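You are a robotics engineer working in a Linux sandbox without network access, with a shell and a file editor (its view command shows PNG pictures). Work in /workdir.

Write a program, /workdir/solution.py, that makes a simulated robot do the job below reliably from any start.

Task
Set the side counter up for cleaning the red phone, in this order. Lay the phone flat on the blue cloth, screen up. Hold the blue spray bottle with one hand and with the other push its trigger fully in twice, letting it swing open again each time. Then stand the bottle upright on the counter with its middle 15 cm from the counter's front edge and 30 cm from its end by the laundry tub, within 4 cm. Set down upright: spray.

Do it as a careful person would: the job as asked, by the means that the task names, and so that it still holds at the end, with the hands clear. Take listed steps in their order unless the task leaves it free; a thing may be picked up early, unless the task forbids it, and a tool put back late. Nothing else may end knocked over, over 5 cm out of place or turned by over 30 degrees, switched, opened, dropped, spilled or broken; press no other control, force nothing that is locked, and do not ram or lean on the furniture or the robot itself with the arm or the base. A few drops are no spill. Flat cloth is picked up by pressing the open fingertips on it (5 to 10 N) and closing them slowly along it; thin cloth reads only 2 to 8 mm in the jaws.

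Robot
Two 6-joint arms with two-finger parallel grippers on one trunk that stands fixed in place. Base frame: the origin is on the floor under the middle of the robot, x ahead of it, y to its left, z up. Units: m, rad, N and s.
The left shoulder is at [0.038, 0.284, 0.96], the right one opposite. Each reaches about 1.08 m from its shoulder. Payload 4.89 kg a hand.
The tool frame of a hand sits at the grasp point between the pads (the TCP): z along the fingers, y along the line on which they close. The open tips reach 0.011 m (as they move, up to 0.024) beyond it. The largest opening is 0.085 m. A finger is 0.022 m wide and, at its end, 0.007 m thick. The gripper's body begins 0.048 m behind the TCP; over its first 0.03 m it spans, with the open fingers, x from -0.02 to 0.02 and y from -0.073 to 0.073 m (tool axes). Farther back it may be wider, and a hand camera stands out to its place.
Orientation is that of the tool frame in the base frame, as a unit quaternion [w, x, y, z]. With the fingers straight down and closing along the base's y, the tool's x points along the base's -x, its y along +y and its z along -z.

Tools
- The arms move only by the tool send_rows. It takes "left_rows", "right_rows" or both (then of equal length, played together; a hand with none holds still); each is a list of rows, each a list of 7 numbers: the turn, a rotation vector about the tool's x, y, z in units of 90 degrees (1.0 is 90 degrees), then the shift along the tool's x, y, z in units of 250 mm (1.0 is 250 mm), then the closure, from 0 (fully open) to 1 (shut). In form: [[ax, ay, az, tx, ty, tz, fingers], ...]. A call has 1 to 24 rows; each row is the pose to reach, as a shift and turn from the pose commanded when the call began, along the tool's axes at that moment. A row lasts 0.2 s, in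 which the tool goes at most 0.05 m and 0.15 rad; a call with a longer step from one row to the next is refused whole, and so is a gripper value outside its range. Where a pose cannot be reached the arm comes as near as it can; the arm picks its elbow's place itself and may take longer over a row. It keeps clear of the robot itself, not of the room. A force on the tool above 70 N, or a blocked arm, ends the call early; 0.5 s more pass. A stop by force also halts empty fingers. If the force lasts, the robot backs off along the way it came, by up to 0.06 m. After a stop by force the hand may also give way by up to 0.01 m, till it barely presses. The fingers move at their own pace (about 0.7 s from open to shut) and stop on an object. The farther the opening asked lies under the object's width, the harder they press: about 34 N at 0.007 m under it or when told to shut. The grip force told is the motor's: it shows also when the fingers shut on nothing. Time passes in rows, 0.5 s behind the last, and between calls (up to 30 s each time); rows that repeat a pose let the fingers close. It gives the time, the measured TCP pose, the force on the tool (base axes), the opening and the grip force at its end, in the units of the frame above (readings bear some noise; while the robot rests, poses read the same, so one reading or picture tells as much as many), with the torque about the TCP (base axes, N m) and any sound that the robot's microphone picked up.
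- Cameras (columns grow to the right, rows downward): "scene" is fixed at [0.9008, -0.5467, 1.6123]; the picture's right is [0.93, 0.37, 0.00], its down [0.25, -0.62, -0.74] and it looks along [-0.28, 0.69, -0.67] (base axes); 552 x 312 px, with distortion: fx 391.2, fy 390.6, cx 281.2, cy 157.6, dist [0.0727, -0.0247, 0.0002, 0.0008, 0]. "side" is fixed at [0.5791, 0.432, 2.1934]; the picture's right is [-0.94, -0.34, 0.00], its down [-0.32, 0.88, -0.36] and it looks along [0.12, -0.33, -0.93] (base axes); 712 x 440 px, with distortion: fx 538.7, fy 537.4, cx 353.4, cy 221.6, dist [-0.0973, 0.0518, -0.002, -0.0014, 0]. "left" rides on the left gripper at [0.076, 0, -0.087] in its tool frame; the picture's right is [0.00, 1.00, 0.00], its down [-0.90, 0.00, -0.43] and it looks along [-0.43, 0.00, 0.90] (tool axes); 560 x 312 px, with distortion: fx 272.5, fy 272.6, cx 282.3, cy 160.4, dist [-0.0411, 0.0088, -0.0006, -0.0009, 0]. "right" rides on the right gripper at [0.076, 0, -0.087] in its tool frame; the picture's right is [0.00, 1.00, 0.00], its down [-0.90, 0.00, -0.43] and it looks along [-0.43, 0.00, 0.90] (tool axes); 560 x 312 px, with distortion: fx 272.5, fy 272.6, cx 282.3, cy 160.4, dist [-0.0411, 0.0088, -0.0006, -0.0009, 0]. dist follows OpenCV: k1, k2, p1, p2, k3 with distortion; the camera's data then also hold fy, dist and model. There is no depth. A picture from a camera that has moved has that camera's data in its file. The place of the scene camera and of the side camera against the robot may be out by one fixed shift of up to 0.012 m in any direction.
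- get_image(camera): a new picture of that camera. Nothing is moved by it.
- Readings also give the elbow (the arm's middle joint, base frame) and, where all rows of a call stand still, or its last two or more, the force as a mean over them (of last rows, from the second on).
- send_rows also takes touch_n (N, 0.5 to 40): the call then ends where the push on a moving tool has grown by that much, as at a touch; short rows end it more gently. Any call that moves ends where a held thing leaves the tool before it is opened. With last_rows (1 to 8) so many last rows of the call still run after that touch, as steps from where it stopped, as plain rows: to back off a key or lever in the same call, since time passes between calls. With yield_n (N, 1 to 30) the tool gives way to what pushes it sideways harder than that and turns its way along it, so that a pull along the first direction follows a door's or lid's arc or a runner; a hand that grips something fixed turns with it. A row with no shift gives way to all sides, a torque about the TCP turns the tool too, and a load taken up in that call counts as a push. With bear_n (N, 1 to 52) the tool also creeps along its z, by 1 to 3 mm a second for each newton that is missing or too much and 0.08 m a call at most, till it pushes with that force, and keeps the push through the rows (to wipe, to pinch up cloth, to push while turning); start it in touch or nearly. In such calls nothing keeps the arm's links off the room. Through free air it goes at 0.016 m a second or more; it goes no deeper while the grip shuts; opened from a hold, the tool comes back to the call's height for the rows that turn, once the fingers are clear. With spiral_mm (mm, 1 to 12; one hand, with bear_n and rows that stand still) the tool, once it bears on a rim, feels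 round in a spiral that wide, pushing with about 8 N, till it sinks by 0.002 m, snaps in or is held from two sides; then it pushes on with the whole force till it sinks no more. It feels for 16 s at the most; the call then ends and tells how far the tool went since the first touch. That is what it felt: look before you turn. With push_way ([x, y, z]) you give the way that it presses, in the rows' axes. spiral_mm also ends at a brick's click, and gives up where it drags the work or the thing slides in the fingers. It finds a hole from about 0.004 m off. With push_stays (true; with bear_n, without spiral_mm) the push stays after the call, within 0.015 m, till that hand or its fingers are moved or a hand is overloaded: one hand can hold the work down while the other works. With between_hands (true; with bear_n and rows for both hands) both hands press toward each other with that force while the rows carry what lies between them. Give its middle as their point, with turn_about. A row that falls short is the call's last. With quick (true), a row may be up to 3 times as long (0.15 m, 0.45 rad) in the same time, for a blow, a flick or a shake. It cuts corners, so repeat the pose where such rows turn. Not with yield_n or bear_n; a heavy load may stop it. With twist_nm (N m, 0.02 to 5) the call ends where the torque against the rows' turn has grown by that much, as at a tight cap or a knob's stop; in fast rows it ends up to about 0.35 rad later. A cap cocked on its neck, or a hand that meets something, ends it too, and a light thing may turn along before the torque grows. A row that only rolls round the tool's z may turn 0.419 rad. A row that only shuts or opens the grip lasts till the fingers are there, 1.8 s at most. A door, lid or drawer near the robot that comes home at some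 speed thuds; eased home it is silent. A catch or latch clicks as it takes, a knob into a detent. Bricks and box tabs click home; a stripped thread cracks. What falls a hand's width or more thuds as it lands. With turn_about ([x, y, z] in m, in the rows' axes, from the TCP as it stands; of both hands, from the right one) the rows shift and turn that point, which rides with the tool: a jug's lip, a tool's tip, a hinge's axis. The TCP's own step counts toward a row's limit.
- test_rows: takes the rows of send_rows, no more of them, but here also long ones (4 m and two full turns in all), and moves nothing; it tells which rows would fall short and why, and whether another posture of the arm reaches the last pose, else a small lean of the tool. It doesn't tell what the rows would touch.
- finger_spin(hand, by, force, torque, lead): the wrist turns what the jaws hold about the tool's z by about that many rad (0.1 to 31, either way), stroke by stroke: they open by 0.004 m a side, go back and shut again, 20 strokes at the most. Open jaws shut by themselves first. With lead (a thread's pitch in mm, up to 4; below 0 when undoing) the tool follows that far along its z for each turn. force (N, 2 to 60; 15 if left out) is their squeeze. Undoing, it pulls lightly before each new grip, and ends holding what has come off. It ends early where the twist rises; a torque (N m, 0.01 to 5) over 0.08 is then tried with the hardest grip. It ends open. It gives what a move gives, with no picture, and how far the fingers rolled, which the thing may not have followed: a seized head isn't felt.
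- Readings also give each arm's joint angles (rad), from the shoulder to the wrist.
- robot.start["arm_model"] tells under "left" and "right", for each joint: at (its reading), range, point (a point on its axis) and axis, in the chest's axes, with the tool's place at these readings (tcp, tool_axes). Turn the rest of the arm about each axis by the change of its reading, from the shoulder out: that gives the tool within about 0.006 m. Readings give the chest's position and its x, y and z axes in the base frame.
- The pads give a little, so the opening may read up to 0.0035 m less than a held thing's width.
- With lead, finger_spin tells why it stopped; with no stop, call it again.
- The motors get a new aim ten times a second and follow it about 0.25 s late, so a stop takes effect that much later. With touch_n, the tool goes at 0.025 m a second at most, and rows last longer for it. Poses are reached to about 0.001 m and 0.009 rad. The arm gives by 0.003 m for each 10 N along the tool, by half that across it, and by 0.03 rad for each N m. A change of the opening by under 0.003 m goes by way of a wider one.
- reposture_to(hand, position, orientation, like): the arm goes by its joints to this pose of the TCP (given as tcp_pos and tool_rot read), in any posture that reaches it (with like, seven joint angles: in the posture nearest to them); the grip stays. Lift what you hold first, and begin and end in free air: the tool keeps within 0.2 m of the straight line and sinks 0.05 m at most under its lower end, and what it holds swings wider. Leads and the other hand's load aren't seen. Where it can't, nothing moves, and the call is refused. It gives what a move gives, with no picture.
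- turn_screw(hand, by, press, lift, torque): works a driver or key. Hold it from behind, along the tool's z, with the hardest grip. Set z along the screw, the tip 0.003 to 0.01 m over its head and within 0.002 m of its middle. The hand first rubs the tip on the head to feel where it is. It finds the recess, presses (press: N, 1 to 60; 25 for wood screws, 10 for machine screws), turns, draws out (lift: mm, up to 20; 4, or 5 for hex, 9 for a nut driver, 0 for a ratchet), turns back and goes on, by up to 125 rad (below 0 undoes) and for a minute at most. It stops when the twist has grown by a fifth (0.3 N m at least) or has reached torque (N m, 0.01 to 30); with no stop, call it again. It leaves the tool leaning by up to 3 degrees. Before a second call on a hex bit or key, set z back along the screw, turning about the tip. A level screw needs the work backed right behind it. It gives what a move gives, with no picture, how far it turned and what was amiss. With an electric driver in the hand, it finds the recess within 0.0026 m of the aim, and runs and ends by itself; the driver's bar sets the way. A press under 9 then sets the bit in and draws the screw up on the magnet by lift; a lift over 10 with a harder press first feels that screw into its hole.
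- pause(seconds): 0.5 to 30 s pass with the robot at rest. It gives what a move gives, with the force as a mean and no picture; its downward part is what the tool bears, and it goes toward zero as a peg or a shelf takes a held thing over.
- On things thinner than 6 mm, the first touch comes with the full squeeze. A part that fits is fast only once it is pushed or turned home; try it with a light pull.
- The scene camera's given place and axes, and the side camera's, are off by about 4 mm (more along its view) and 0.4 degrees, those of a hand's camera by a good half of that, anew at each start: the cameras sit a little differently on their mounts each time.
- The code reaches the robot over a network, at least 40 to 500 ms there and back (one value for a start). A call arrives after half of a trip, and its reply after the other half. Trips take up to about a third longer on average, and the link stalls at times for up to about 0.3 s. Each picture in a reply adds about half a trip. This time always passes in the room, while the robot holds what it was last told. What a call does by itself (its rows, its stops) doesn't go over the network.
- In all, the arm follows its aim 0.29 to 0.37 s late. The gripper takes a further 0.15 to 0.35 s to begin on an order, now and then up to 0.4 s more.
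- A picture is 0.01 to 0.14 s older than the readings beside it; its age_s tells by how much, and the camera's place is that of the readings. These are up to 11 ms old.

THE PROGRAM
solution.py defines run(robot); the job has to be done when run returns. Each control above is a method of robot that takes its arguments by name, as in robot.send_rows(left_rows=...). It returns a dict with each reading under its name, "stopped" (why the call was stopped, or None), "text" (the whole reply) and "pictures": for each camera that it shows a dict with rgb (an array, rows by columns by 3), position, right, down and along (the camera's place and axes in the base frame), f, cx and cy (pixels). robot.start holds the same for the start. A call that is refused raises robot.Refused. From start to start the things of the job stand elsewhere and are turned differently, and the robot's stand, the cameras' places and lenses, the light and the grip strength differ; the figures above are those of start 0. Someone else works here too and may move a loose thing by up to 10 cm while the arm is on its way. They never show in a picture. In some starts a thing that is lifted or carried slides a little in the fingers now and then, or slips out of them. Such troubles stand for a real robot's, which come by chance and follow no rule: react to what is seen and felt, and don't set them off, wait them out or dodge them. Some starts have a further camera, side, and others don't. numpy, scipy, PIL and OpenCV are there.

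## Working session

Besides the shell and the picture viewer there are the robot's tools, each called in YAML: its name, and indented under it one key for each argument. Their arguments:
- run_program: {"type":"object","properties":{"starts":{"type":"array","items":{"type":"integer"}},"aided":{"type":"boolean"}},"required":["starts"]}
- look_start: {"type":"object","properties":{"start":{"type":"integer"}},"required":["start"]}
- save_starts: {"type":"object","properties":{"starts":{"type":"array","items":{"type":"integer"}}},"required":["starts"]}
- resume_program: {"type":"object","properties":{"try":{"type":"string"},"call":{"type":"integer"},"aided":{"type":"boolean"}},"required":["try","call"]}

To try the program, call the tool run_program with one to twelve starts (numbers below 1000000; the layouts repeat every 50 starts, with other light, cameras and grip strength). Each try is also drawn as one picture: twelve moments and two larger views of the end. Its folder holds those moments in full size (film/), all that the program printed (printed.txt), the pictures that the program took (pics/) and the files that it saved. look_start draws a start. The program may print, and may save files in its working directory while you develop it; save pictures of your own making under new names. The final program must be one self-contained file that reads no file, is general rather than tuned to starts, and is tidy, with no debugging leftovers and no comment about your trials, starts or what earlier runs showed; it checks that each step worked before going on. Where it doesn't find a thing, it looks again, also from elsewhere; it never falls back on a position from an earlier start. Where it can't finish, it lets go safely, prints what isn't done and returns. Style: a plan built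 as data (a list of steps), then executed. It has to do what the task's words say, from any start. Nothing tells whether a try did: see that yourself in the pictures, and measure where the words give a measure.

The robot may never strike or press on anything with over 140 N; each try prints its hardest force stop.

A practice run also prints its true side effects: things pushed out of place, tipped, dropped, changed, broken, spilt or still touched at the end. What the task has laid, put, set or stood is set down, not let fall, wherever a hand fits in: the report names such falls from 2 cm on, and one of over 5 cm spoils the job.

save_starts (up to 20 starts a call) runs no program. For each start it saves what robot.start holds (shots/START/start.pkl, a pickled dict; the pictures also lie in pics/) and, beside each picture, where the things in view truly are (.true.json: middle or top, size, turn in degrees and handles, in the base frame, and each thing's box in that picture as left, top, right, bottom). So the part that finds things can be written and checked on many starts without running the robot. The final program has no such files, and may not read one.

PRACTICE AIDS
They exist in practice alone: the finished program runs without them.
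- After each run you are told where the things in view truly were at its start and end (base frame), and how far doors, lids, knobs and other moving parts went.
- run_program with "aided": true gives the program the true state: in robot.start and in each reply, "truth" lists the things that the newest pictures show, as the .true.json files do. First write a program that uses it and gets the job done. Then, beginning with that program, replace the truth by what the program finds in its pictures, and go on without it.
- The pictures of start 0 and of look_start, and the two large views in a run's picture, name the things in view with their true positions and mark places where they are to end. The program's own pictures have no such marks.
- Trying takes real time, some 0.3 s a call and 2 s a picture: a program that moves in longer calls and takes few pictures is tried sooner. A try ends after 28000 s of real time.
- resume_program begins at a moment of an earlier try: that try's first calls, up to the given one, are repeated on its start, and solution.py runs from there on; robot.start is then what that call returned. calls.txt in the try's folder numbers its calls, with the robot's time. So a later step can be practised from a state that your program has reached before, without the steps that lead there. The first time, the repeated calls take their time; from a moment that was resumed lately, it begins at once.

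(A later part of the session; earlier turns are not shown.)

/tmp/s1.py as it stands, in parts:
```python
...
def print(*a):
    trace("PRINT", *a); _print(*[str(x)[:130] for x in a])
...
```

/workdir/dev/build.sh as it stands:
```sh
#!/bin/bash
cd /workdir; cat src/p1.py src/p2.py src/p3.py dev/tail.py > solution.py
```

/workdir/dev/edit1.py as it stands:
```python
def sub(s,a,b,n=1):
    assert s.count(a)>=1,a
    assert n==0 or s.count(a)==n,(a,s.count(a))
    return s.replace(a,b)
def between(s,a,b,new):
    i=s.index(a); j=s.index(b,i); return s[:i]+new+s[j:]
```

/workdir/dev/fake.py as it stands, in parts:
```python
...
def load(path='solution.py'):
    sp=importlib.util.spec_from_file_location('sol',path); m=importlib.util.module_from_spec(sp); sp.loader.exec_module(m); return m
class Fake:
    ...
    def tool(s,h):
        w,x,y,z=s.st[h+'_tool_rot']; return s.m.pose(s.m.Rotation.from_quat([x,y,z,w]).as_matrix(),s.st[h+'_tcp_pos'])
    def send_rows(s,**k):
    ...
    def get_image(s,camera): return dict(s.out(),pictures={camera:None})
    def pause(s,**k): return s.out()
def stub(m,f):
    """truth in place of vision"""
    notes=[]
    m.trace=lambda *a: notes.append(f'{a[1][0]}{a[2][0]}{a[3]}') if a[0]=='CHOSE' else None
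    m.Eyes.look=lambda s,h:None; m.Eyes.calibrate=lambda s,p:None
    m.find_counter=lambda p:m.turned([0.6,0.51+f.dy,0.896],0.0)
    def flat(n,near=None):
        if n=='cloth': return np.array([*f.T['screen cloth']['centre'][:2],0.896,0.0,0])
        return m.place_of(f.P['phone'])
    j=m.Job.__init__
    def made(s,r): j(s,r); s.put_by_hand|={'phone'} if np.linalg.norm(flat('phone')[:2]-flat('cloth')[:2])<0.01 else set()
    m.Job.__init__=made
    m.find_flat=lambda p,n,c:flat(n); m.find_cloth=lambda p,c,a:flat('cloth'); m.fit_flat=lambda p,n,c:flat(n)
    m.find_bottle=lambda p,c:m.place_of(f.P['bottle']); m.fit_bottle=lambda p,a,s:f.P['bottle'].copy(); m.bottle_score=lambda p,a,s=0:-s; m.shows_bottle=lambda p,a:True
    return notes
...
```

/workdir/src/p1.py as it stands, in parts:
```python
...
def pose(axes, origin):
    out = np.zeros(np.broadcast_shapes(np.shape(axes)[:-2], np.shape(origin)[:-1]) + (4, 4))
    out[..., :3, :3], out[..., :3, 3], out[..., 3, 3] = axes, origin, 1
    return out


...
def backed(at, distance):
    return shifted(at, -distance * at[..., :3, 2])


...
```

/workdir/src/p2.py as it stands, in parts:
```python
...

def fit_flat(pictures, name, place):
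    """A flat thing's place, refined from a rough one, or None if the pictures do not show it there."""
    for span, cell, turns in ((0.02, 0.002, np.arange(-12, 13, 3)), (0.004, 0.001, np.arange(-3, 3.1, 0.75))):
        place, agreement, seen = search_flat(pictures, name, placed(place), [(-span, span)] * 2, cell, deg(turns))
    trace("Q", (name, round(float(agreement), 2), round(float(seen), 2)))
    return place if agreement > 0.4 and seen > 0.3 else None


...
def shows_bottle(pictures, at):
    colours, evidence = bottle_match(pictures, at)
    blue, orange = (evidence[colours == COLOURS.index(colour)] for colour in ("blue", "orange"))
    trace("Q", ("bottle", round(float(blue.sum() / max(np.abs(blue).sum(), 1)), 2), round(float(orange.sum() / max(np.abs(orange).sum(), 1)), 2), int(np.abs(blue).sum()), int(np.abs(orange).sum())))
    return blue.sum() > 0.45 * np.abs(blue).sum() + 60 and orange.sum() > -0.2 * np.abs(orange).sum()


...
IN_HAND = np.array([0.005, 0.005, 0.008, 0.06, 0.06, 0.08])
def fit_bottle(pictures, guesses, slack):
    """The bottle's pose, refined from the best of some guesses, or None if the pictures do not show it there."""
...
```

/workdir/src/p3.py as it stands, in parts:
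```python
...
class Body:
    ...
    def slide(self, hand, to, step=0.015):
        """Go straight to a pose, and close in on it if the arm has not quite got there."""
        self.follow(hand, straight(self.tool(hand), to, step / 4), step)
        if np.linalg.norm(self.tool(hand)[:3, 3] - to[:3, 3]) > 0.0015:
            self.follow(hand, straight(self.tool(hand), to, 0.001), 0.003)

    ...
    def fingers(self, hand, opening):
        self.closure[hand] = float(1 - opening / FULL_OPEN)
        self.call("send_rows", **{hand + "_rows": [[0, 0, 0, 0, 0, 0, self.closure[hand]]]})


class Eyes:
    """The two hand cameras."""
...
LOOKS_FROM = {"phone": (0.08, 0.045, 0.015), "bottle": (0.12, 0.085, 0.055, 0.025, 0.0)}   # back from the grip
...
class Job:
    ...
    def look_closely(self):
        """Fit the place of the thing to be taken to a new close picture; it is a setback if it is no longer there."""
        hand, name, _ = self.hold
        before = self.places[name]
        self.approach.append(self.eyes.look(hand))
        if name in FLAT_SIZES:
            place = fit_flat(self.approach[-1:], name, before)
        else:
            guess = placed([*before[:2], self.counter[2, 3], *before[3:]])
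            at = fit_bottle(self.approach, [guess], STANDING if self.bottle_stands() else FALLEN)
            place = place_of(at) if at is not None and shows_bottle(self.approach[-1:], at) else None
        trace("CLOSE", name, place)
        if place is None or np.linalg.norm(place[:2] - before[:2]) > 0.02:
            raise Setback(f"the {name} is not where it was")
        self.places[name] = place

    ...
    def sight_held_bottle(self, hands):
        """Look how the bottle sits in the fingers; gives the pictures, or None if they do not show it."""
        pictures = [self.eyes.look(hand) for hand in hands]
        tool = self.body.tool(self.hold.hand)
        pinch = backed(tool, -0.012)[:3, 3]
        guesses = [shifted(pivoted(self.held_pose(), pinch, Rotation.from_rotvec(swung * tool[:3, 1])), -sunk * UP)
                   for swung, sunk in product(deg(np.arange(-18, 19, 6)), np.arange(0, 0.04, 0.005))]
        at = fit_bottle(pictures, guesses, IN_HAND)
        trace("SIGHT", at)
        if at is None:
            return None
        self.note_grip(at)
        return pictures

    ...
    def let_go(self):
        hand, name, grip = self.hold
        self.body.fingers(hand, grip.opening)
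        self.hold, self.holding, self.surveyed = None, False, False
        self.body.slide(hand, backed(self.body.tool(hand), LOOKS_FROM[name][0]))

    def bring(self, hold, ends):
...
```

View /workdir/dev/m1.png

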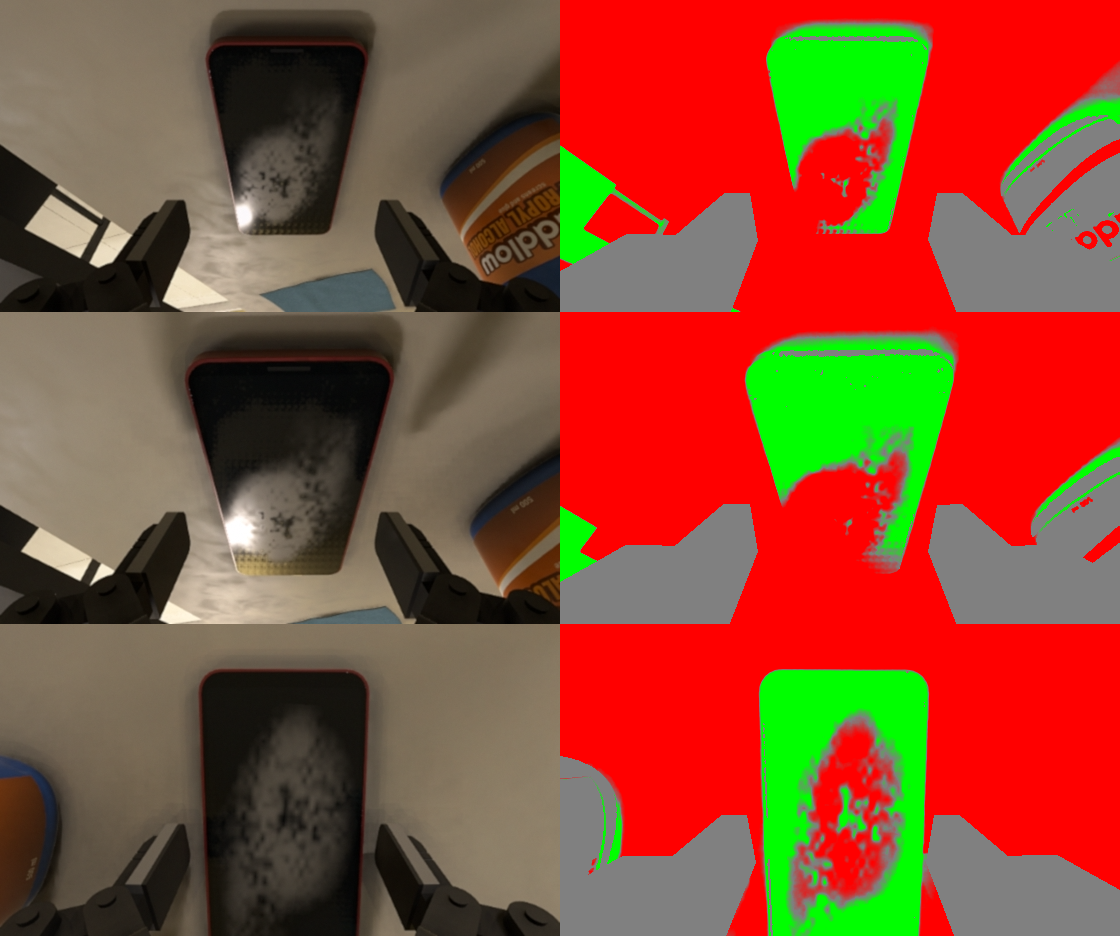

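```bash
cd /workdir && cat > solution.py <<'EOF'
import numpy as np
from scipy.spatial.transform import Rotation
def run(robot):
    s=robot.start
    h=[h for h in("left","right") if s[h+"_grip_width"]<0.05][0]
    def show(r,tag):
        t=[t for t in robot.get_image(camera="scene").get("truth",[]) if t["name"]=="alcohol spray"]
        print(tag,r[h+"_tcp_pos"],r[h+"_grip_width"],r[h+"_gripper_force"],r[h+"_wrist_force"],(r.get("stopped") or "")[:60],t and (t[0]["centre"],t[0]["tilt"]))
    show(s,"start")
    w,x,y,z=s[h+"_tool_rot"]; R=Rotation.from_quat([x,y,z,w]).as_matrix()
    d=R.T@[0,0,-1.0]
    for k in range(2):
        r=robot.send_rows(**{h+"_rows":[[0,0,0,*(d*0.002*(i+1)/0.25),1.0] for i in range(21)]},touch_n=5); show(r,"feel")
        show(robot.pause(seconds=1),"pause")
EOF
```

```text
(no output)
```

resume_program:
  try: "012_start56"
  call: 187
  aided: true

```text
start 56: the program ran to its end; ended at 330 s after 9 calls; force stops 0; side effects: screen spray is still touched; picture: runs/013_start56/film.png
truly, at the start (base frame, m): red phone middle [0.759, 0.086, 0.9], turned -22.0 degrees; screen cloth middle [0.722, -0.166, 0.897]; alcohol spray middle [0.891, 0.04, 1.008], turned -134.0 degrees; alcohol spray trigger middle [0.912, 0.062, 1.076], turned to -0.0 degrees (shut 0.0, open 20.0); side counter top [0.78, 0.13, 0.896], turned 0.0 degrees; antistatic brush middle [0.7, -0.42, 0.903], turned 20.0 degrees
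truly, at the end (base frame, m): red phone middle [0.721, -0.167, 0.901], turned 7.0 degrees; screen cloth middle [0.722, -0.166, 0.896]; alcohol spray middle [0.752, 0.216, 1.008], turned -138.0 degrees; alcohol spray trigger middle [0.774, 0.237, 1.076], turned to -0.0 degrees (shut 0.0, open 20.0); side counter top [0.78, 0.13, 0.896], turned 0.0 degrees; measuring jug middle [0.845, 0.42, 0.968], turned 90.0 degrees; supply cupboard drawer middle [0.826, 0.252, 0.78], slid to 0.0 (shut 0.0, open 0.475); new charging board middle [1.107, 0.168, 1.055], turned 0.0 degrees; second second parts cabinet drawer middle [1.105, 0.168, 1.071], slid to 0.0 (shut 0.0, open 0.125); top second parts cabinet drawer middle [1.105, 0.168, 1.144], slid to 0.0 (shut 0.0, open 0.125); new charging board middle [1.107, 0.265, 1.055], turned 0.0 degrees; second left parts cabinet drawer middle [1.105, 0.265, 1.071], slid to 0.0 (shut 0.0, open 0.125); top left parts cabinet drawer middle [1.105, 0.265, 1.144], slid to 0.0 (shut 0.0, open 0.125); third second parts cabinet drawer middle [1.105, 0.168, 0.998], slid to 0.0 (shut 0.0, open 0.125); third left parts cabinet drawer middle [1.105, 0.265, 0.998], slid to 0.0 (shut 0.0, open 0.125); second third parts cabinet drawer middle [1.105, 0.072, 1.071], slid to 0.0 (shut 0.0, open 0.125)
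truly, parts that move: alcohol spray trigger turns from 0 (shut) to 20 (open) degrees: -0 at the start, -0 to 20 on the way, -0 at the end; supply cupboard drawer slides from 0 (shut) to 475 (open) mm: 0 at the start, 0 to 0 on the way, 0 at the end; third third parts cabinet drawer slides from 0 (shut) to 125 (open) mm: 0 at the start, 0 to 0 on the way, 0 at the end; third second parts cabinet drawer slides from 0 (shut) to 125 (open) mm: 0 at the start, 0 to 0 on the way, 0 at the end; bottom third parts cabinet drawer slides from 0 (shut) to 125 (open) mm: 0 at the start, 0 to 0 on the way, 0 at the end; second third parts cabinet drawer slides from 0 (shut) to 125 (open) mm: 0 at the start, 0 to 0 on the way, 0 at the end; bottom second parts cabinet drawer slides from 0 (shut) to 125 (open) mm: 0 at the start, 0 to 0 on the way, 0 at the end; second second parts cabinet drawer slides from 0 (shut) to 125 (open) mm: 0 at the start, 0 to 0 on the way, 0 at the end
start [0.7394, 0.2049, 1.1024] 0.0329 42.3 [0.2, 0.3, -4.8]  ([0.752, 0.216, 1.036], 0)
feel [0.7393, 0.2052, 1.0967] 0.0329 0.1 [0.5, 0.1, -1.2] stopped in row 7 (right hand): the force on the tool changed ([0.752, 0.216, 1.008], 0)
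pause [0.7392, 0.2053, 1.0983] 0.0239 42.3 [0.6, 0.6, 2.8]  ([0.752, 0.216, 1.008], 0)
feel [0.7392, 0.2051, 1.0983] 0.0239 43.1 [-0.3, 0.8, 1.2] stopped in row 4 (right hand): the force on the tool changed ([0.752, 0.216, 1.008], 0)
pause [0.7393, 0.2054, 1.0984] 0.0239 42.3 [0.0, 1.0, 0.0]  ([0.752, 0.216, 1.008], 0)
```

```bash
cd /workdir && export OMP_NUM_THREADS=1 OPENBLAS_NUM_THREADS=1 && python - <<'EOF'
import sys; sys.path.insert(0,'dev')
from edit1 import *
s=open('src/p2.py').read()
s=sub(s,"orange.sum() > -0.2 * np.abs(orange).sum()","orange.sum() > -0.2 * np.abs(orange).sum() - 0.08 * blue.sum()")
s=sub(s,"def fit_flat(pictures, name, place):","def fit_flat(pictures, name, place, least=0.4):")
s=sub(s,"agreement > 0.4 and","agreement > least and")
open('src/p2.py','w').write(s)
s=open('src/p3.py').read()
s=sub(s,"place = fit_flat(self.approach[-1:], name, before)","place = fit_flat(self.approach[-1:], name, before, least=0.0)   # glare may blank out half of the screen")
s=sub(s,'''        at = fit_bottle(pictures, guesses, IN_HAND)
''','''        swings = np.abs(self.hold.grip.pose[:2, 1])   # it can tilt only about the line on which the fingers close
        at = fit_bottle(pictures, guesses, IN_HAND * (1, 1, 1, *swings, 1))
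''')
s=sub(s,'''        self.body.fingers(hand, grip.opening)
        self.hold, self.holding, self.surveyed = None, False, False
        self.body.slide(hand, backed(self.body.tool(hand), LOOKS_FROM[name][0]))
''','''        clear = backed(self.body.tool(hand), LOOKS_FROM[name][0]) if self.holding else self.approach[0].tool
        self.body.fingers(hand, grip.opening)
        self.hold, self.holding, self.surveyed = None, False, False
        self.body.slide(hand, clear)
''')
open('src/p3.py','w').write(s)
s=open('dev/fake.py').read()
s=sub(s,"m.Eyes.look=lambda s,h:None;","m.Eyes.look=lambda s,h:m.namedtuple('P','tool')(s.body.tool(h));")
s=sub(s,"m.fit_flat=lambda p,n,c:","m.fit_flat=lambda p,n,c,least=0:")
open('dev/fake.py','w').write(s)
EOF
dev/build.sh; cat > dev/surv.py <<'EOF'
"""moves by others: where was the hand?"""
import pickle,glob,numpy as np
for d in sorted(glob.glob('runs/0*')):
    try: L=pickle.load(open(d+'/log.pkl','rb'))
    except Exception: continue
    last={}
    for i,e in enumerate(L):
        for n in('red phone','alcohol spray','screen cloth','measuring jug','antistatic brush'):
            t=e.get('truth',{}).get(n) if isinstance(e.get('truth'),dict) else None
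            if t is None: continue
            c=np.array(t['centre'])
            if n in last and np.linalg.norm((c-last[n][0])[:2])>0.008:
                j=last[n][1]; held=any(min(L[k]['st']['left_grip_width'],L[k]['st']['right_grip_width'])<0.08 for k in range(j,i+1)) or L[j]['tag']=='look_closely' and L[i]['tag']!='look_closely'
                if not held and (L[i]['tag']=='look_closely' or n not in('red phone','alcohol spray')):
                    print(d[5:],n,j,L[j]['tag'],i,L[i]['tag'],(c-last[n][0]).round(3),t.get('yaw',0)-last[n][2],'dist before/after',[min(np.linalg.norm(np.array(L[k]['st'][h+'_tcp_pos'])-last[n][0]) for h in('left','right')).round(3) for k in(j,i)])
            last[n]=(c,i,t.get('yaw',0))
EOF
python dev/surv.py
```

```text
006_start1 red phone 6 look_closely 7 look_closely [0.006 0.089 0.   ] -4.0 dist before/after [np.float64(0.094), np.float64(0.061)]
007_start2 red phone 16 look_closely 17 look_closely [ 0.067 -0.042  0.   ] 0.0 dist before/after [np.float64(0.096), np.float64(0.059)]
007_start7 red phone 6 look_closely 7 look_closely [0.065 0.058 0.   ] 2.0 dist before/after [np.float64(0.094), np.float64(0.059)]
012_start60 red phone 6 look_closely 7 look_closely [0.058 0.041 0.   ] 11.0 dist before/after [np.float64(0.095), np.float64(0.059)]
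```

```bash
cd /workdir && ls && wc -l src/*.py dev/tail.py && cat src/p1.py
```

```text
dev
pics
runs
shots
solution.py
src
start0
  491 src/p1.py
  272 src/p2.py
  674 src/p3.py
   40 dev/tail.py
 1477 total
"""Set the side counter up for cleaning the phone.

The job is the list PLAN at the end of this file.  Lengths are in m, angles in rad, forces in N.
A pose is a 4 x 4 matrix in the base frame.  A place is (x, y, z, yaw, lean): z is the height of the thing's
lowest point, and lean, about its own x axis, is 0 except for a bottle that has fallen.
"""
from collections import namedtuple
from functools import lru_cache
from itertools import product

import cv2
import numpy as np
from scipy import ndimage
from scipy.optimize import minimize
from scipy.signal import find_peaks
from scipy.sparse.csgraph import dijkstra
from scipy.spatial.transform import Rotation

HANDS = ("left", "right")
OTHER = {"left": "right", "right": "left"}
SIDE = {"left": 1, "right": -1}
UP = np.array([0.0, 0.0, 1.0])
deg = np.radians
ALL_YAWS = deg(np.arange(-180, 180, 15))

# What the task asks for.
STROKES = 2
FROM_FRONT, FROM_END, GOAL_TOLERANCE = 0.15, 0.30, 0.04

# The things.  Phone: x along it.  Bottle: x toward the nozzle, origin under the neck.
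PHONE_WIDTH, CLOTH_THICK = 0.073, 0.002
FLAT_SIZES = {"phone": (0.153, PHONE_WIDTH, 0.007), "cloth": (0.138, 0.138, CLOTH_THICK)}
BOTTLE_MIDDLE = 0.005
NECK_HEIGHT, NECK_WIDTH = 0.147, 0.028
COLLAR_HEIGHT, COLLAR_WIDTH = 0.171, 0.033
HEAD_HEIGHT, HEAD_WIDTH = 0.207, 0.024
TRIGGER_PIVOT = np.array([0.0365, 0.0, 0.203])
TRIGGER_KNEE = np.array([0.047, 0.0, 0.171])
TRIGGER_SWING = deg(20)
UPRIGHT, LYING = deg(8), deg(95)

# The gripper, and its camera in the tool frame.
FULL_OPEN = 0.085
EYE_AT, EYE_WAY = np.array([0.076, 0.0, -0.087]), np.array([-0.43, 0.0, 0.90])

# The part of the counter that is searched for things: x and y ranges from its front corner by the tub.
WORK_AREA = [(0.0, 0.42), (-0.95, -0.05)]

# Space to keep out of, as (low, high) corners from the counter's front corner by the tub.
KEEP_OUT = [
    ((-0.01, -1.12, -1.0), (0.6, 0.7, 0.0)),      # counter and tub
    ((0.417, -0.595, 0.0), (0.6, -0.19, 0.302)),  # parts cabinet
    ((0.32, -1.07, 0.0), (0.6, -0.69, 0.135)),    # bins
    ((0.04, -0.155, 0.0), (0.42, 0.04, 0.15)),    # the strip where the clear jug stands
    ((0.0, -1.12, 0.0), (0.32, -0.88, 0.02)),     # small tools at the far end
    ((0.6, -2.0, -1.0), (1.0, 2.0, 2.0)),         # wall
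]


class Setback(Exception):
    """A step did not go as planned; the executor makes all safe and tries again."""


# ---------------------------------------------------------------- geometry

def unit(v):
    return np.asarray(v, float) / np.linalg.norm(v, axis=-1, keepdims=True)


def dot(a, b):
    return np.sum(a * b, axis=-1)


def wrap(angle):
    return (angle + np.pi) % (2 * np.pi) - np.pi


def heading(angle):
    return np.stack([np.cos(angle), np.sin(angle), np.zeros_like(angle, float)], -1)


def pose(axes, origin):
    out = np.zeros(np.broadcast_shapes(np.shape(axes)[:-2], np.shape(origin)[:-1]) + (4, 4))
    out[..., :3, :3], out[..., :3, 3], out[..., 3, 3] = axes, origin, 1
    return out


def frame(z, x, origin):
    """The pose with this z axis whose x axis comes nearest to x."""
    z = unit(z)
    x = unit(x - z * dot(x, z)[..., None])
    return pose(np.stack(np.broadcast_arrays(x, np.cross(z, x), z), -1), origin)


def turned(origin, yaw):
    return frame(UP, heading(yaw), origin)


ROUGH_COUNTER = turned([0.6, 0.5, 0.9], 0.0)   # where to start looking for that corner


def rise(lean):
    """How far the middle of the bottle's base is over its lowest point when it leans."""
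    return 0.0245 * np.abs(np.sin(lean)) + 0.071 * np.maximum(-np.cos(lean), 0)


def placed(place):
    x, y, z, yaw, lean = np.moveaxis(np.asarray(place, float), -1, 0)
    up = np.cos(lean)[..., None] * UP - np.sin(lean)[..., None] * heading(yaw + np.pi / 2)
    return frame(up, heading(yaw), np.stack([x, y, z + rise(lean)], -1))


def place_of(at):
    lean = np.arctan2(at[2, 1], at[2, 2])
    return np.array([*at[:2, 3], at[2, 3] - rise(lean), np.arctan2(at[1, 0], at[0, 0]), lean])


def aimed(head, pitch, point):
    """A tool pose that points along a heading, pitched down, and closes on a level line."""
    way = heading(head)
    return frame(way * np.cos(pitch) - UP * np.sin(pitch), -way * np.sin(pitch) - UP * np.cos(pitch), point)


def shifted(at, shift):
    return pose(at[..., :3, :3], at[..., :3, 3] + shift)


def backed(at, distance):
    return shifted(at, -distance * at[..., :3, 2])


def pivoted(at, point, turn):
    matrix = turn.as_matrix()
    return pose(matrix, point - matrix @ point) @ at


def moved(at, points):
    return points @ np.swapaxes(at[..., :3, :3], -1, -2) + at[..., None, :3, 3]


def turn_between(a, b):
    return Rotation.from_matrix(a[:3, :3].T @ b[:3, :3]).as_rotvec()


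def straight(a, b, step):
    """Poses from a (left out) to b, at most step apart and turning in proportion."""
    turn, shift = turn_between(a, b), b[:3, 3] - a[:3, 3]
    count = int(max(np.linalg.norm(shift), np.linalg.norm(turn) / 4) / step) + 1
    part = np.arange(1, count + 1)[:, None] / count
    return pose(a[:3, :3] @ Rotation.from_rotvec(turn * part).as_matrix(), a[:3, 3] + shift * part)


def box(at, low, high):
    low, high = np.array(low), np.array(high)
    return np.linalg.inv(at @ pose(np.eye(3), (low + high) / 2)), (high - low) / 2


def outside(points, block):
    """How far points lie outside a box (below 0: inside)."""
    over = np.abs(points @ block[0][:3, :3].T + block[0][:3, 3]) - block[1]
    return np.linalg.norm(np.maximum(over, 0), axis=-1) + np.minimum(over.max(-1), 0)


def beads(a, b, radius, count):
    """Balls (x, y, z, radius) strung from a to b."""
    a, b = np.asarray(a, float)[..., None, :], np.asarray(b, float)[..., None, :]
    centres = a + (b - a) * np.linspace(0, 1, count)[:, None]
    return np.concatenate([centres, np.full(centres.shape[:-1] + (1,), radius)], -1)


def balls_moved(at, balls):
    centres = moved(at, balls[:, :3])
    return np.concatenate([centres, np.broadcast_to(balls[:, 3:], centres.shape[:-1] + (1,))], -1)


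def balls_apart(a, b):
    square = dot(a[..., :3], a[..., :3])[..., None] + dot(b[..., :3], b[..., :3])[..., None, :] \
        - 2 * a[..., :3] @ np.swapaxes(b[..., :3], -1, -2)
    return (np.sqrt(np.abs(square)) - a[..., 3:] - b[..., None, :, 3]).min((-2, -1))


# ---------------------------------------------------------------- shapes

def tip_reach(opening):
    """How far the fingertips stand beyond the TCP: they swing forward as they close."""
    link, pivot = 0.0572, 0.005
    forward = lambda width: np.sqrt(link ** 2 - (width / 2 - pivot) ** 2)
    return 0.011 + forward(opening) - forward(FULL_OPEN)


PALM_BALLS = np.vstack([beads((0, 0, -0.25), (0, 0, -0.1), 0.043, 6),
                        beads((0, -0.04, -0.072), (0, 0.04, -0.072), 0.028, 3),
                        beads((-0.04, 0, -0.112), (-0.04, 0, -0.093), 0.028, 2),
                        [(0.078, 0, -0.1, 0.026)]])


def finger_balls(opening):
    y, tip = opening / 2, tip_reach(opening)
    return np.array([(0, side * (y + out), tip - back, radius) for side in (1, -1)
                     for out, back, radius in ((0.003, 0.009, 0.012), (0.004, 0.026, 0.013), (0.008, 0.05, 0.021))])


def finger_parts(opening):
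    """The fingers as convex parts: each a pad, and the links behind it."""
    y, tip = opening / 2, tip_reach(opening)
    ring = lambda z, half, inner, outer: [(x, across, z) for x in (-half, half) for across in (inner, outer)]
    pad = ring(tip + 0.002, 0.013, y - 0.002, y + 0.009) + ring(tip - 0.04, 0.014, y - 0.002, y + 0.018)
    links = ring(tip - 0.033, 0.02, y + 0.002, y + 0.025) + ring(-0.06, 0.022, y - 0.005, y + 0.04)
    return [np.array(part) * (1, side, 1) for part in (pad, links) for side in (1, -1)]


def band(low, high):
    """A convex part between two oval rings, each given as (z, half length, half width)."""
    angle = np.linspace(0, 2 * np.pi, 24, endpoint=False)
    return np.vstack([heading(angle) * (length, width, 0) + z * UP for z, length, width in (low, high)])


def slab(outline, width):
    """A convex part: an outline of (x, z) points drawn out along y."""
    return np.array([(x, y, z) for x, z in outline for y in (-width / 2, width / 2)])


@lru_cache
def bottle_parts(swing=0.0):
    """The bottle as convex parts, (colour, corners), with its trigger pushed in by an angle."""
    body = [(0.0, 0.041, 0.0245), (0.071, 0.042, 0.0249), (0.08, 0.041, 0.0246), (0.095, 0.0343, 0.0207),
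            (0.11, 0.0263, 0.0178), (0.125, 0.018, 0.0165), (0.139, 0.0125, 0.0125), (0.162, 0.0125, 0.0125)]
    trigger = [slab([(0.033, 0.2), (0.04, 0.2), (0.047, 0.171), (0.04, 0.171)], 0.013),
               slab([(0.04, 0.171), (0.047, 0.171), (0.0435, 0.155), (0.038, 0.155)], 0.013)]
    hinge = Rotation.from_rotvec([0, swing, 0])
    return [("blue" if low[0] > 0.075 else "label", band(low, high)) for low, high in zip(body, body[1:])] + [
        ("orange", band((0.162, 0.0158, 0.0158), (0.182, 0.0158, 0.0158))),
        ("orange", band((0.182, 0.0105, 0.0105), (0.194, 0.0105, 0.0105))),
        ("white", slab([(-0.041, 0.183), (-0.035, 0.181), (-0.018, 0.192), (-0.018, 0.221), (-0.031, 0.218)], 0.024)),
        ("white", slab([(-0.018, 0.192), (0.012, 0.194), (0.044, 0.202), (0.044, 0.224), (-0.018, 0.221)], 0.024)),
        ("orange", slab([(0.044, 0.206), (0.058, 0.206), (0.058, 0.221), (0.044, 0.221)], 0.015)),
    ] + [("orange", hinge.apply(part - TRIGGER_PIVOT) + TRIGGER_PIVOT) for part in trigger]


Grip = namedtuple("Grip", "pose opening width cost")   # pose: of the tool, in the thing's frame
Shape = namedtuple("Shape", "balls blocks")            # as a load, and as something in the way

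SHAPES = {
    "phone": Shape(np.vstack([beads((-0.06, y, 0.004), (0.06, y, 0.004), 0.022, 5) for y in (-0.02, 0.02)]),
                   [((-0.08, -0.04, 0), (0.08, 0.04, 0.045))]),
    "bottle": Shape(np.vstack([beads((x, 0, 0.025), (x, 0, 0.085), 0.027, 3) for x in (-0.015, 0.015)]
                              + [beads((0, 0, 0.12), (0, 0, 0.17), 0.022, 3), [(0.042, 0, 0.167, 0.013)],
                                 beads((-0.028, 0, 0.205), (0.046, 0, 0.21), 0.018, 4)]),
                    [((-0.05, -0.034, 0), (0.05, 0.034, 0.11)), ((-0.034, -0.028, 0.11), (0.034, 0.028, 0.16)),
                     ((-0.049, -0.025, 0.148), (0.067, 0.025, 0.232))]),
}


def phone_grips():
    """Across the phone's width, leaning along its length, the lowest finger corner just off the counter."""
    grips = []
    for head, lean in product((0, np.pi), deg(np.arange(-48, 49, 6))):
        tips = heading(head) * 0.014 * np.sin(lean) + UP * (0.001 + 0.011 * abs(np.sin(lean)))
        grips.append(Grip(backed(aimed(head, np.pi / 2 - lean, tips), tip_reach(PHONE_WIDTH)),
                          FULL_OPEN, PHONE_WIDTH, 2.5 * lean ** 2))
    return grips


def collar_grips():
    """Round the bottle's collar from behind or above: the trigger stays free and its push goes into the pads."""
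    return [Grip(backed(aimed(0.0, pitch, COLLAR_HEIGHT * UP), 0.013), opening, COLLAR_WIDTH,
                 0.5 * (pitch - deg(30)) ** 2 + 0.5 * (opening < FULL_OPEN))
            for pitch in deg(np.arange(20, 101, 10)) for opening in (FULL_OPEN, 0.056)]


def head_grips():
    """On the flat sides of the bottle's head, from the front."""
    return [Grip(backed(aimed(np.pi, pitch, HEAD_HEIGHT * UP), 0.019), opening, HEAD_WIDTH,
                 0.5 + 0.5 * (opening < FULL_OPEN))
            for pitch in deg(np.arange(20, 81, 15)) for opening in (FULL_OPEN, 0.05)]


def neck_grips():
    """Round the bottle's neck; least liked from its broad side, toward which it tips easily."""
    return [Grip(backed(aimed(head, pitch, NECK_HEIGHT * UP), 0.01), opening, NECK_WIDTH,
                 1 + 2 * np.sin(head) ** 2 + 0.5 * (opening < FULL_OPEN))
            for head in deg([-60, -45, -30, -15, 15, 30, 45, 60, 180]) for pitch in deg([4, 12, 18])
            for opening in (FULL_OPEN, 0.05)]


def broadside_grips():
    """Round the neck with one finger inside the trigger, the tips clear of a counter on which the bottle lies."""
    grips = []
    for side, skew, pitch in product((1, -1), deg([-22, -11, 0, 11, 22]), deg(np.arange(-55, 36, 15))):
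        at = aimed(side * (np.pi / 2 + skew), pitch, NECK_HEIGHT * UP)
        across, wide, deep = np.abs(at[1, :3])
        beyond = min((0.016 - 0.011 * across - 0.029 * wide) / deep, 0.013)
        grips += [Grip(backed(at, tip_reach(NECK_WIDTH) - beyond) @ roll, 0.044, NECK_WIDTH + 0.004 * abs(pitch),
                       3.5 + 2 * pitch ** 2 + 3 * abs(skew)) for roll in (np.eye(4), np.diag([-1.0, -1, 1, 1]))]
    return grips


def trigger_touches(hand):
    """Poses in the bottle's frame for shut fingers to lie sideways against the trigger, just under its knee."""
    return np.array([backed(aimed(np.pi + SIDE[hand] * deg(75), pitch,
                                  TRIGGER_KNEE + (0.0105, 0, -0.011 / np.cos(pitch))), 0.01)
                     for pitch in deg([20, 28, 36])])


# ---------------------------------------------------------------- arms and routes

class Arm:
    """Closed-form kinematics of one arm, elbow up; the right arm is worked out as a mirrored left one."""

    def __init__(self, start, hand):
        model = start["arm_model"][hand]
        self.mirror = np.array([1.0, SIDE[hand], 1.0])
        self.chest = np.array(start["chest position"])
        points, tcp = np.array(model["point"]) * self.mirror, np.array(model["tcp"]) * self.mirror
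        axes = np.array(model["axis"]) * self.mirror * SIDE[hand]
        across, wrist = unit(axes[1]), unit(axes[5])
        length = lambda v, axis: np.linalg.norm(v - axis * (v @ axis))
        self.root = points[0]
        self.upper, self.fore = length(points[3] - points[1], across), length(points[4] - points[3], across)
        self.inset = (points[0] - points[5]) @ across
        self.link, self.hand = (tcp - points[5]) @ wrist, length(tcp - points[5], wrist)
        self.low, self.high = np.delete(model["range"], 2, axis=0).T + [[0.05], [-0.05]]
        self.low[[2, 4]], self.high[4] = 0.2, np.pi - 0.2

    def joints(self, at):
        """Joint angles for tool poses; NaN out of reach, near a limit or near a singular posture."""
        axes = at[..., :3, :3] * np.outer(self.mirror, self.mirror)
        x, z = axes[..., 0], axes[..., 2]
        wrist = (at[..., :3, 3] - self.chest) * self.mirror - self.root - self.hand * z
        with np.errstate(invalid="ignore", divide="ignore"):
            swing = np.arctan2(wrist[..., 1], wrist[..., 0]) \
                + np.arcsin(self.inset / np.hypot(wrist[..., 0], wrist[..., 1]))
            ahead, across = heading(swing), heading(swing + np.pi / 2)
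            bend = np.arccos(-dot(z, across))
            link = unit(np.cross(z, across))
            end = wrist - self.link * link
            out, up = dot(end, ahead), end[..., 2]
            elbow = np.arccos((out ** 2 + up ** 2 - self.upper ** 2 - self.fore ** 2) / (2 * self.upper * self.fore))
            lift = np.arctan2(out, up) - np.arctan2(self.fore * np.sin(elbow), self.upper + self.fore * np.cos(elbow))
            pitch = (lift + elbow - np.arctan2(-link[..., 2], dot(link, ahead)) - self.low[3]) % (2 * np.pi)
            roll = np.arctan2(dot(x, np.cross(z, link)), -dot(x, link))
        q = np.stack([-swing, lift, elbow, pitch + self.low[3], bend, roll], -1)
        return np.where(((q > self.low) & (q < self.high)).all(-1, keepdims=True), q, np.nan)

    def shape(self, q):
        """The tool's pose and balls along the arm (upper arm first) for joint angles."""
        ahead, across = heading(-q[..., 0]), heading(np.pi / 2 - q[..., 0])
        lean = lambda angle: np.sin(angle)[..., None] * ahead + np.cos(angle)[..., None] * UP
        elbow = self.root + self.upper * lean(q[..., 1])
        end = elbow + self.fore * lean(q[..., 1] + q[..., 2])
        pitch = q[..., 1] + q[..., 2] - q[..., 3]
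        link, inner = lean(pitch + np.pi / 2), end - self.inset * across
        z = -np.sin(q[..., 4:5]) * lean(pitch) - np.cos(q[..., 4:5]) * across
        x = np.sin(q[..., 5:]) * np.cross(z, link) - np.cos(q[..., 5:]) * link
        tcp = inner + self.link * link + self.hand * z
        balls = np.concatenate([beads(self.root - 0.138 * across, elbow - 0.138 * across, 0.06, 6),
                                beads(elbow, end, 0.05, 8), beads(end + 0.015 * across, inner, 0.047, 4),
                                beads(inner - 0.015 * link, inner + self.link * link, 0.045, 3)], -2)
        balls[..., :3] = balls[..., :3] * self.mirror + self.chest
        return frame(z * self.mirror, x * self.mirror, tcp * self.mirror + self.chest), balls

    def balls(self, q, opening):
        tool, links = self.shape(q)
        return np.concatenate([links, balls_moved(tool, np.vstack([PALM_BALLS, finger_balls(opening)]))], -2)


class Space:
    """The room one arm has: among boxes (the counter first), the other arm and its own links."""

    def __init__(self, arm, blocks, other, opening, load=None):
        self.arm, self.blocks, self.other, self.opening, self.load = arm, blocks, other, opening, load

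    def gap(self, q, touching=False):
        """The least clearance at each posture; with touching, fingers and load may meet the counter."""
        q = np.asarray(q)
        out, good = np.full(q.shape[:-1], -1.0), np.isfinite(q).all(-1)
        body = self.arm.balls(q[good], self.opening)
        solid = body.shape[-2] - 6 * touching
        every = body if self.load is None else np.concatenate(
            [body, balls_moved(self.arm.shape(q[good])[0], self.load)], -2)
        gaps = [(outside(balls[..., :3], block) - balls[..., 3]).min(-1)
                for block, balls in zip(self.blocks, [body[:, :solid]] + [every] * len(self.blocks))]
        gaps.append(3 * balls_apart(body[:, :17], body[:, 26:]))
        if self.other is not None:
            gaps.append(balls_apart(every, self.other))
        out[good] = np.min(gaps, axis=0)
        return out

    def cost(self, at, touching=False):
        """How awkward and tight tool poses are; infinite where they cannot be taken."""
        q = self.arm.joints(at)
        gap = self.gap(q, touching)
        return np.where(gap > 0.002, strain(q) + 2 * short_of(gap, 0.04), np.inf)


def short_of(value, enough):
    return (np.maximum(enough - value, 0) / enough) ** 2


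def strain(q):
    return 2 * short_of(q[..., 2], 0.9) + 3 * short_of(np.sin(q[..., 4]), 0.65) \
        + short_of(np.pi - np.abs(q[..., 5]), 0.7)


def route(start, goal, stops, weights, judge, turning=()):
    """The cheapest way by straight legs over some of the stops, as close-set points, or None.

    judge gives each point's extra cost, infinite where it is barred; turning lists the angles that wrap.
    """
    def step(a, b):
        out = b - a
        out[..., list(turning)] = wrap(out[..., list(turning)])
        return out

    def leg(a, b):
        count = int(np.linalg.norm(step(a, b) * weights) / 0.008) + 2
        return a + step(a, b) * np.linspace(0, 1, count)[:, None]

    def search(nodes, guess):
        """The nodes on the best way from the first to the last; a leg is judged only once it seems to lie on it."""
        lengths = np.linalg.norm(step(nodes[:, None], nodes[None]) * weights, axis=-1) + 0.01
        costs, judged = lengths * guess(lengths), set()
        for _ in range(80):
            total, before = dijkstra(costs, indices=0, return_predecessors=True)
            if not np.isfinite(total[-1]):
                break
            path = [len(nodes) - 1]
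            while path[0]:
                path.insert(0, before[path[0]])
            fresh = set(zip(path, path[1:])) - judged
            if not fresh:
                return nodes[path]
            for a, b in fresh:
                costs[a, b] = max(costs[a, b], lengths[a, b] * (1 + judge(leg(nodes[a], nodes[b]), True).mean()))
            judged |= fresh
        return None

    extra = judge(stops, False)
    free = np.isfinite(extra)
    extra = np.pad(extra[free], 1)
    rough = search(np.vstack([start, stops[free], goal]),
                   lambda lengths: (1 + (extra + extra[:, None]) / 2) * (1 + lengths / 0.1))
    if rough is None:
        return None
    smooth = search(rough, lambda _: 1)
    nodes = rough if smooth is None else smooth
    return np.vstack([leg(a, b)[1:] for a, b in zip(nodes, nodes[1:])])


def free_route(space, start, goal):
    """Tool poses for an empty hand's way between two postures, or None."""
    random = np.random.default_rng(0)
    stops = start + (goal - start) * random.random((400, 1)) \
        + random.normal(size=(400, 6)) * random.uniform(0.1, 0.6, (400, 1))
    stops = np.clip(stops, space.arm.low + 0.1, space.arm.high - 0.1)
    least = min(0.02, space.gap([start, goal]).min() - 0.003)

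    def judge(q, _):
        gap = space.gap(q)
        ahead = space.arm.shape(q)[0][:, 0, 3] > 0.3
        return np.where((gap > least) & ahead, 8 * short_of(gap, 0.08), np.inf)

    way = route(start, goal, stops, np.array([0.7, 0.7, 0.5, 0.25, 0.25, 0.1]), judge)
    return None if way is None else space.arm.shape(way)[0]


def carry_route(space, grip, start, goal, counter):
    """Tool poses that take a held thing, low over the counter, from place to place, or None."""
    random = np.random.default_rng(0)
    stops = start + (goal - start) * random.random((600, 1))
    stops[:, :2] += random.normal(size=(600, 2)) * random.uniform(0.02, 0.15, (600, 1))
    stops[:, 2] += random.choice([0, 0, 0.02, 0.04], 600)
    stops[:, 3] = start[3] + wrap(goal[3] - start[3]) * random.random(600) \
        + random.normal(size=600) * random.choice([0.3, 0.8, 2.0], 600)
    stops[:, 4] = start[4] + (goal[4] - start[4]) * random.uniform(-0.3, 1.3, 600).clip(0, 1)
    ends = np.array([start, goal])
    inward = lambda places: moved(np.linalg.inv(counter), places[:, :3])[:, 0]
    least = min(0.012, space.gap(space.arm.joints(placed(ends) @ grip), True).min() - 0.003)
    brink = min(0.04, inward(ends).min() - 0.003)

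    def judge(places, in_a_row):
        q = space.arm.joints(placed(places) @ grip)
        gap = space.gap(q, True)
        smooth = not in_a_row or np.abs(np.diff(q, axis=0)).max() < 0.4
        extra = 15 * short_of(gap, 0.05) + 0.5 * strain(q) + 3 * short_of(inward(places), 0.1) \
            + 80 * np.maximum(places[:, 2] - ends[:, 2].max(), 0)
        return np.where((gap > least) & (inward(places) > brink) & smooth, extra, np.inf)

    way = route(start, goal, stops, np.array([1, 1, 1, 0.15, 0.2]), judge, turning=[3])
    return None if way is None else placed(way) @ grip
```

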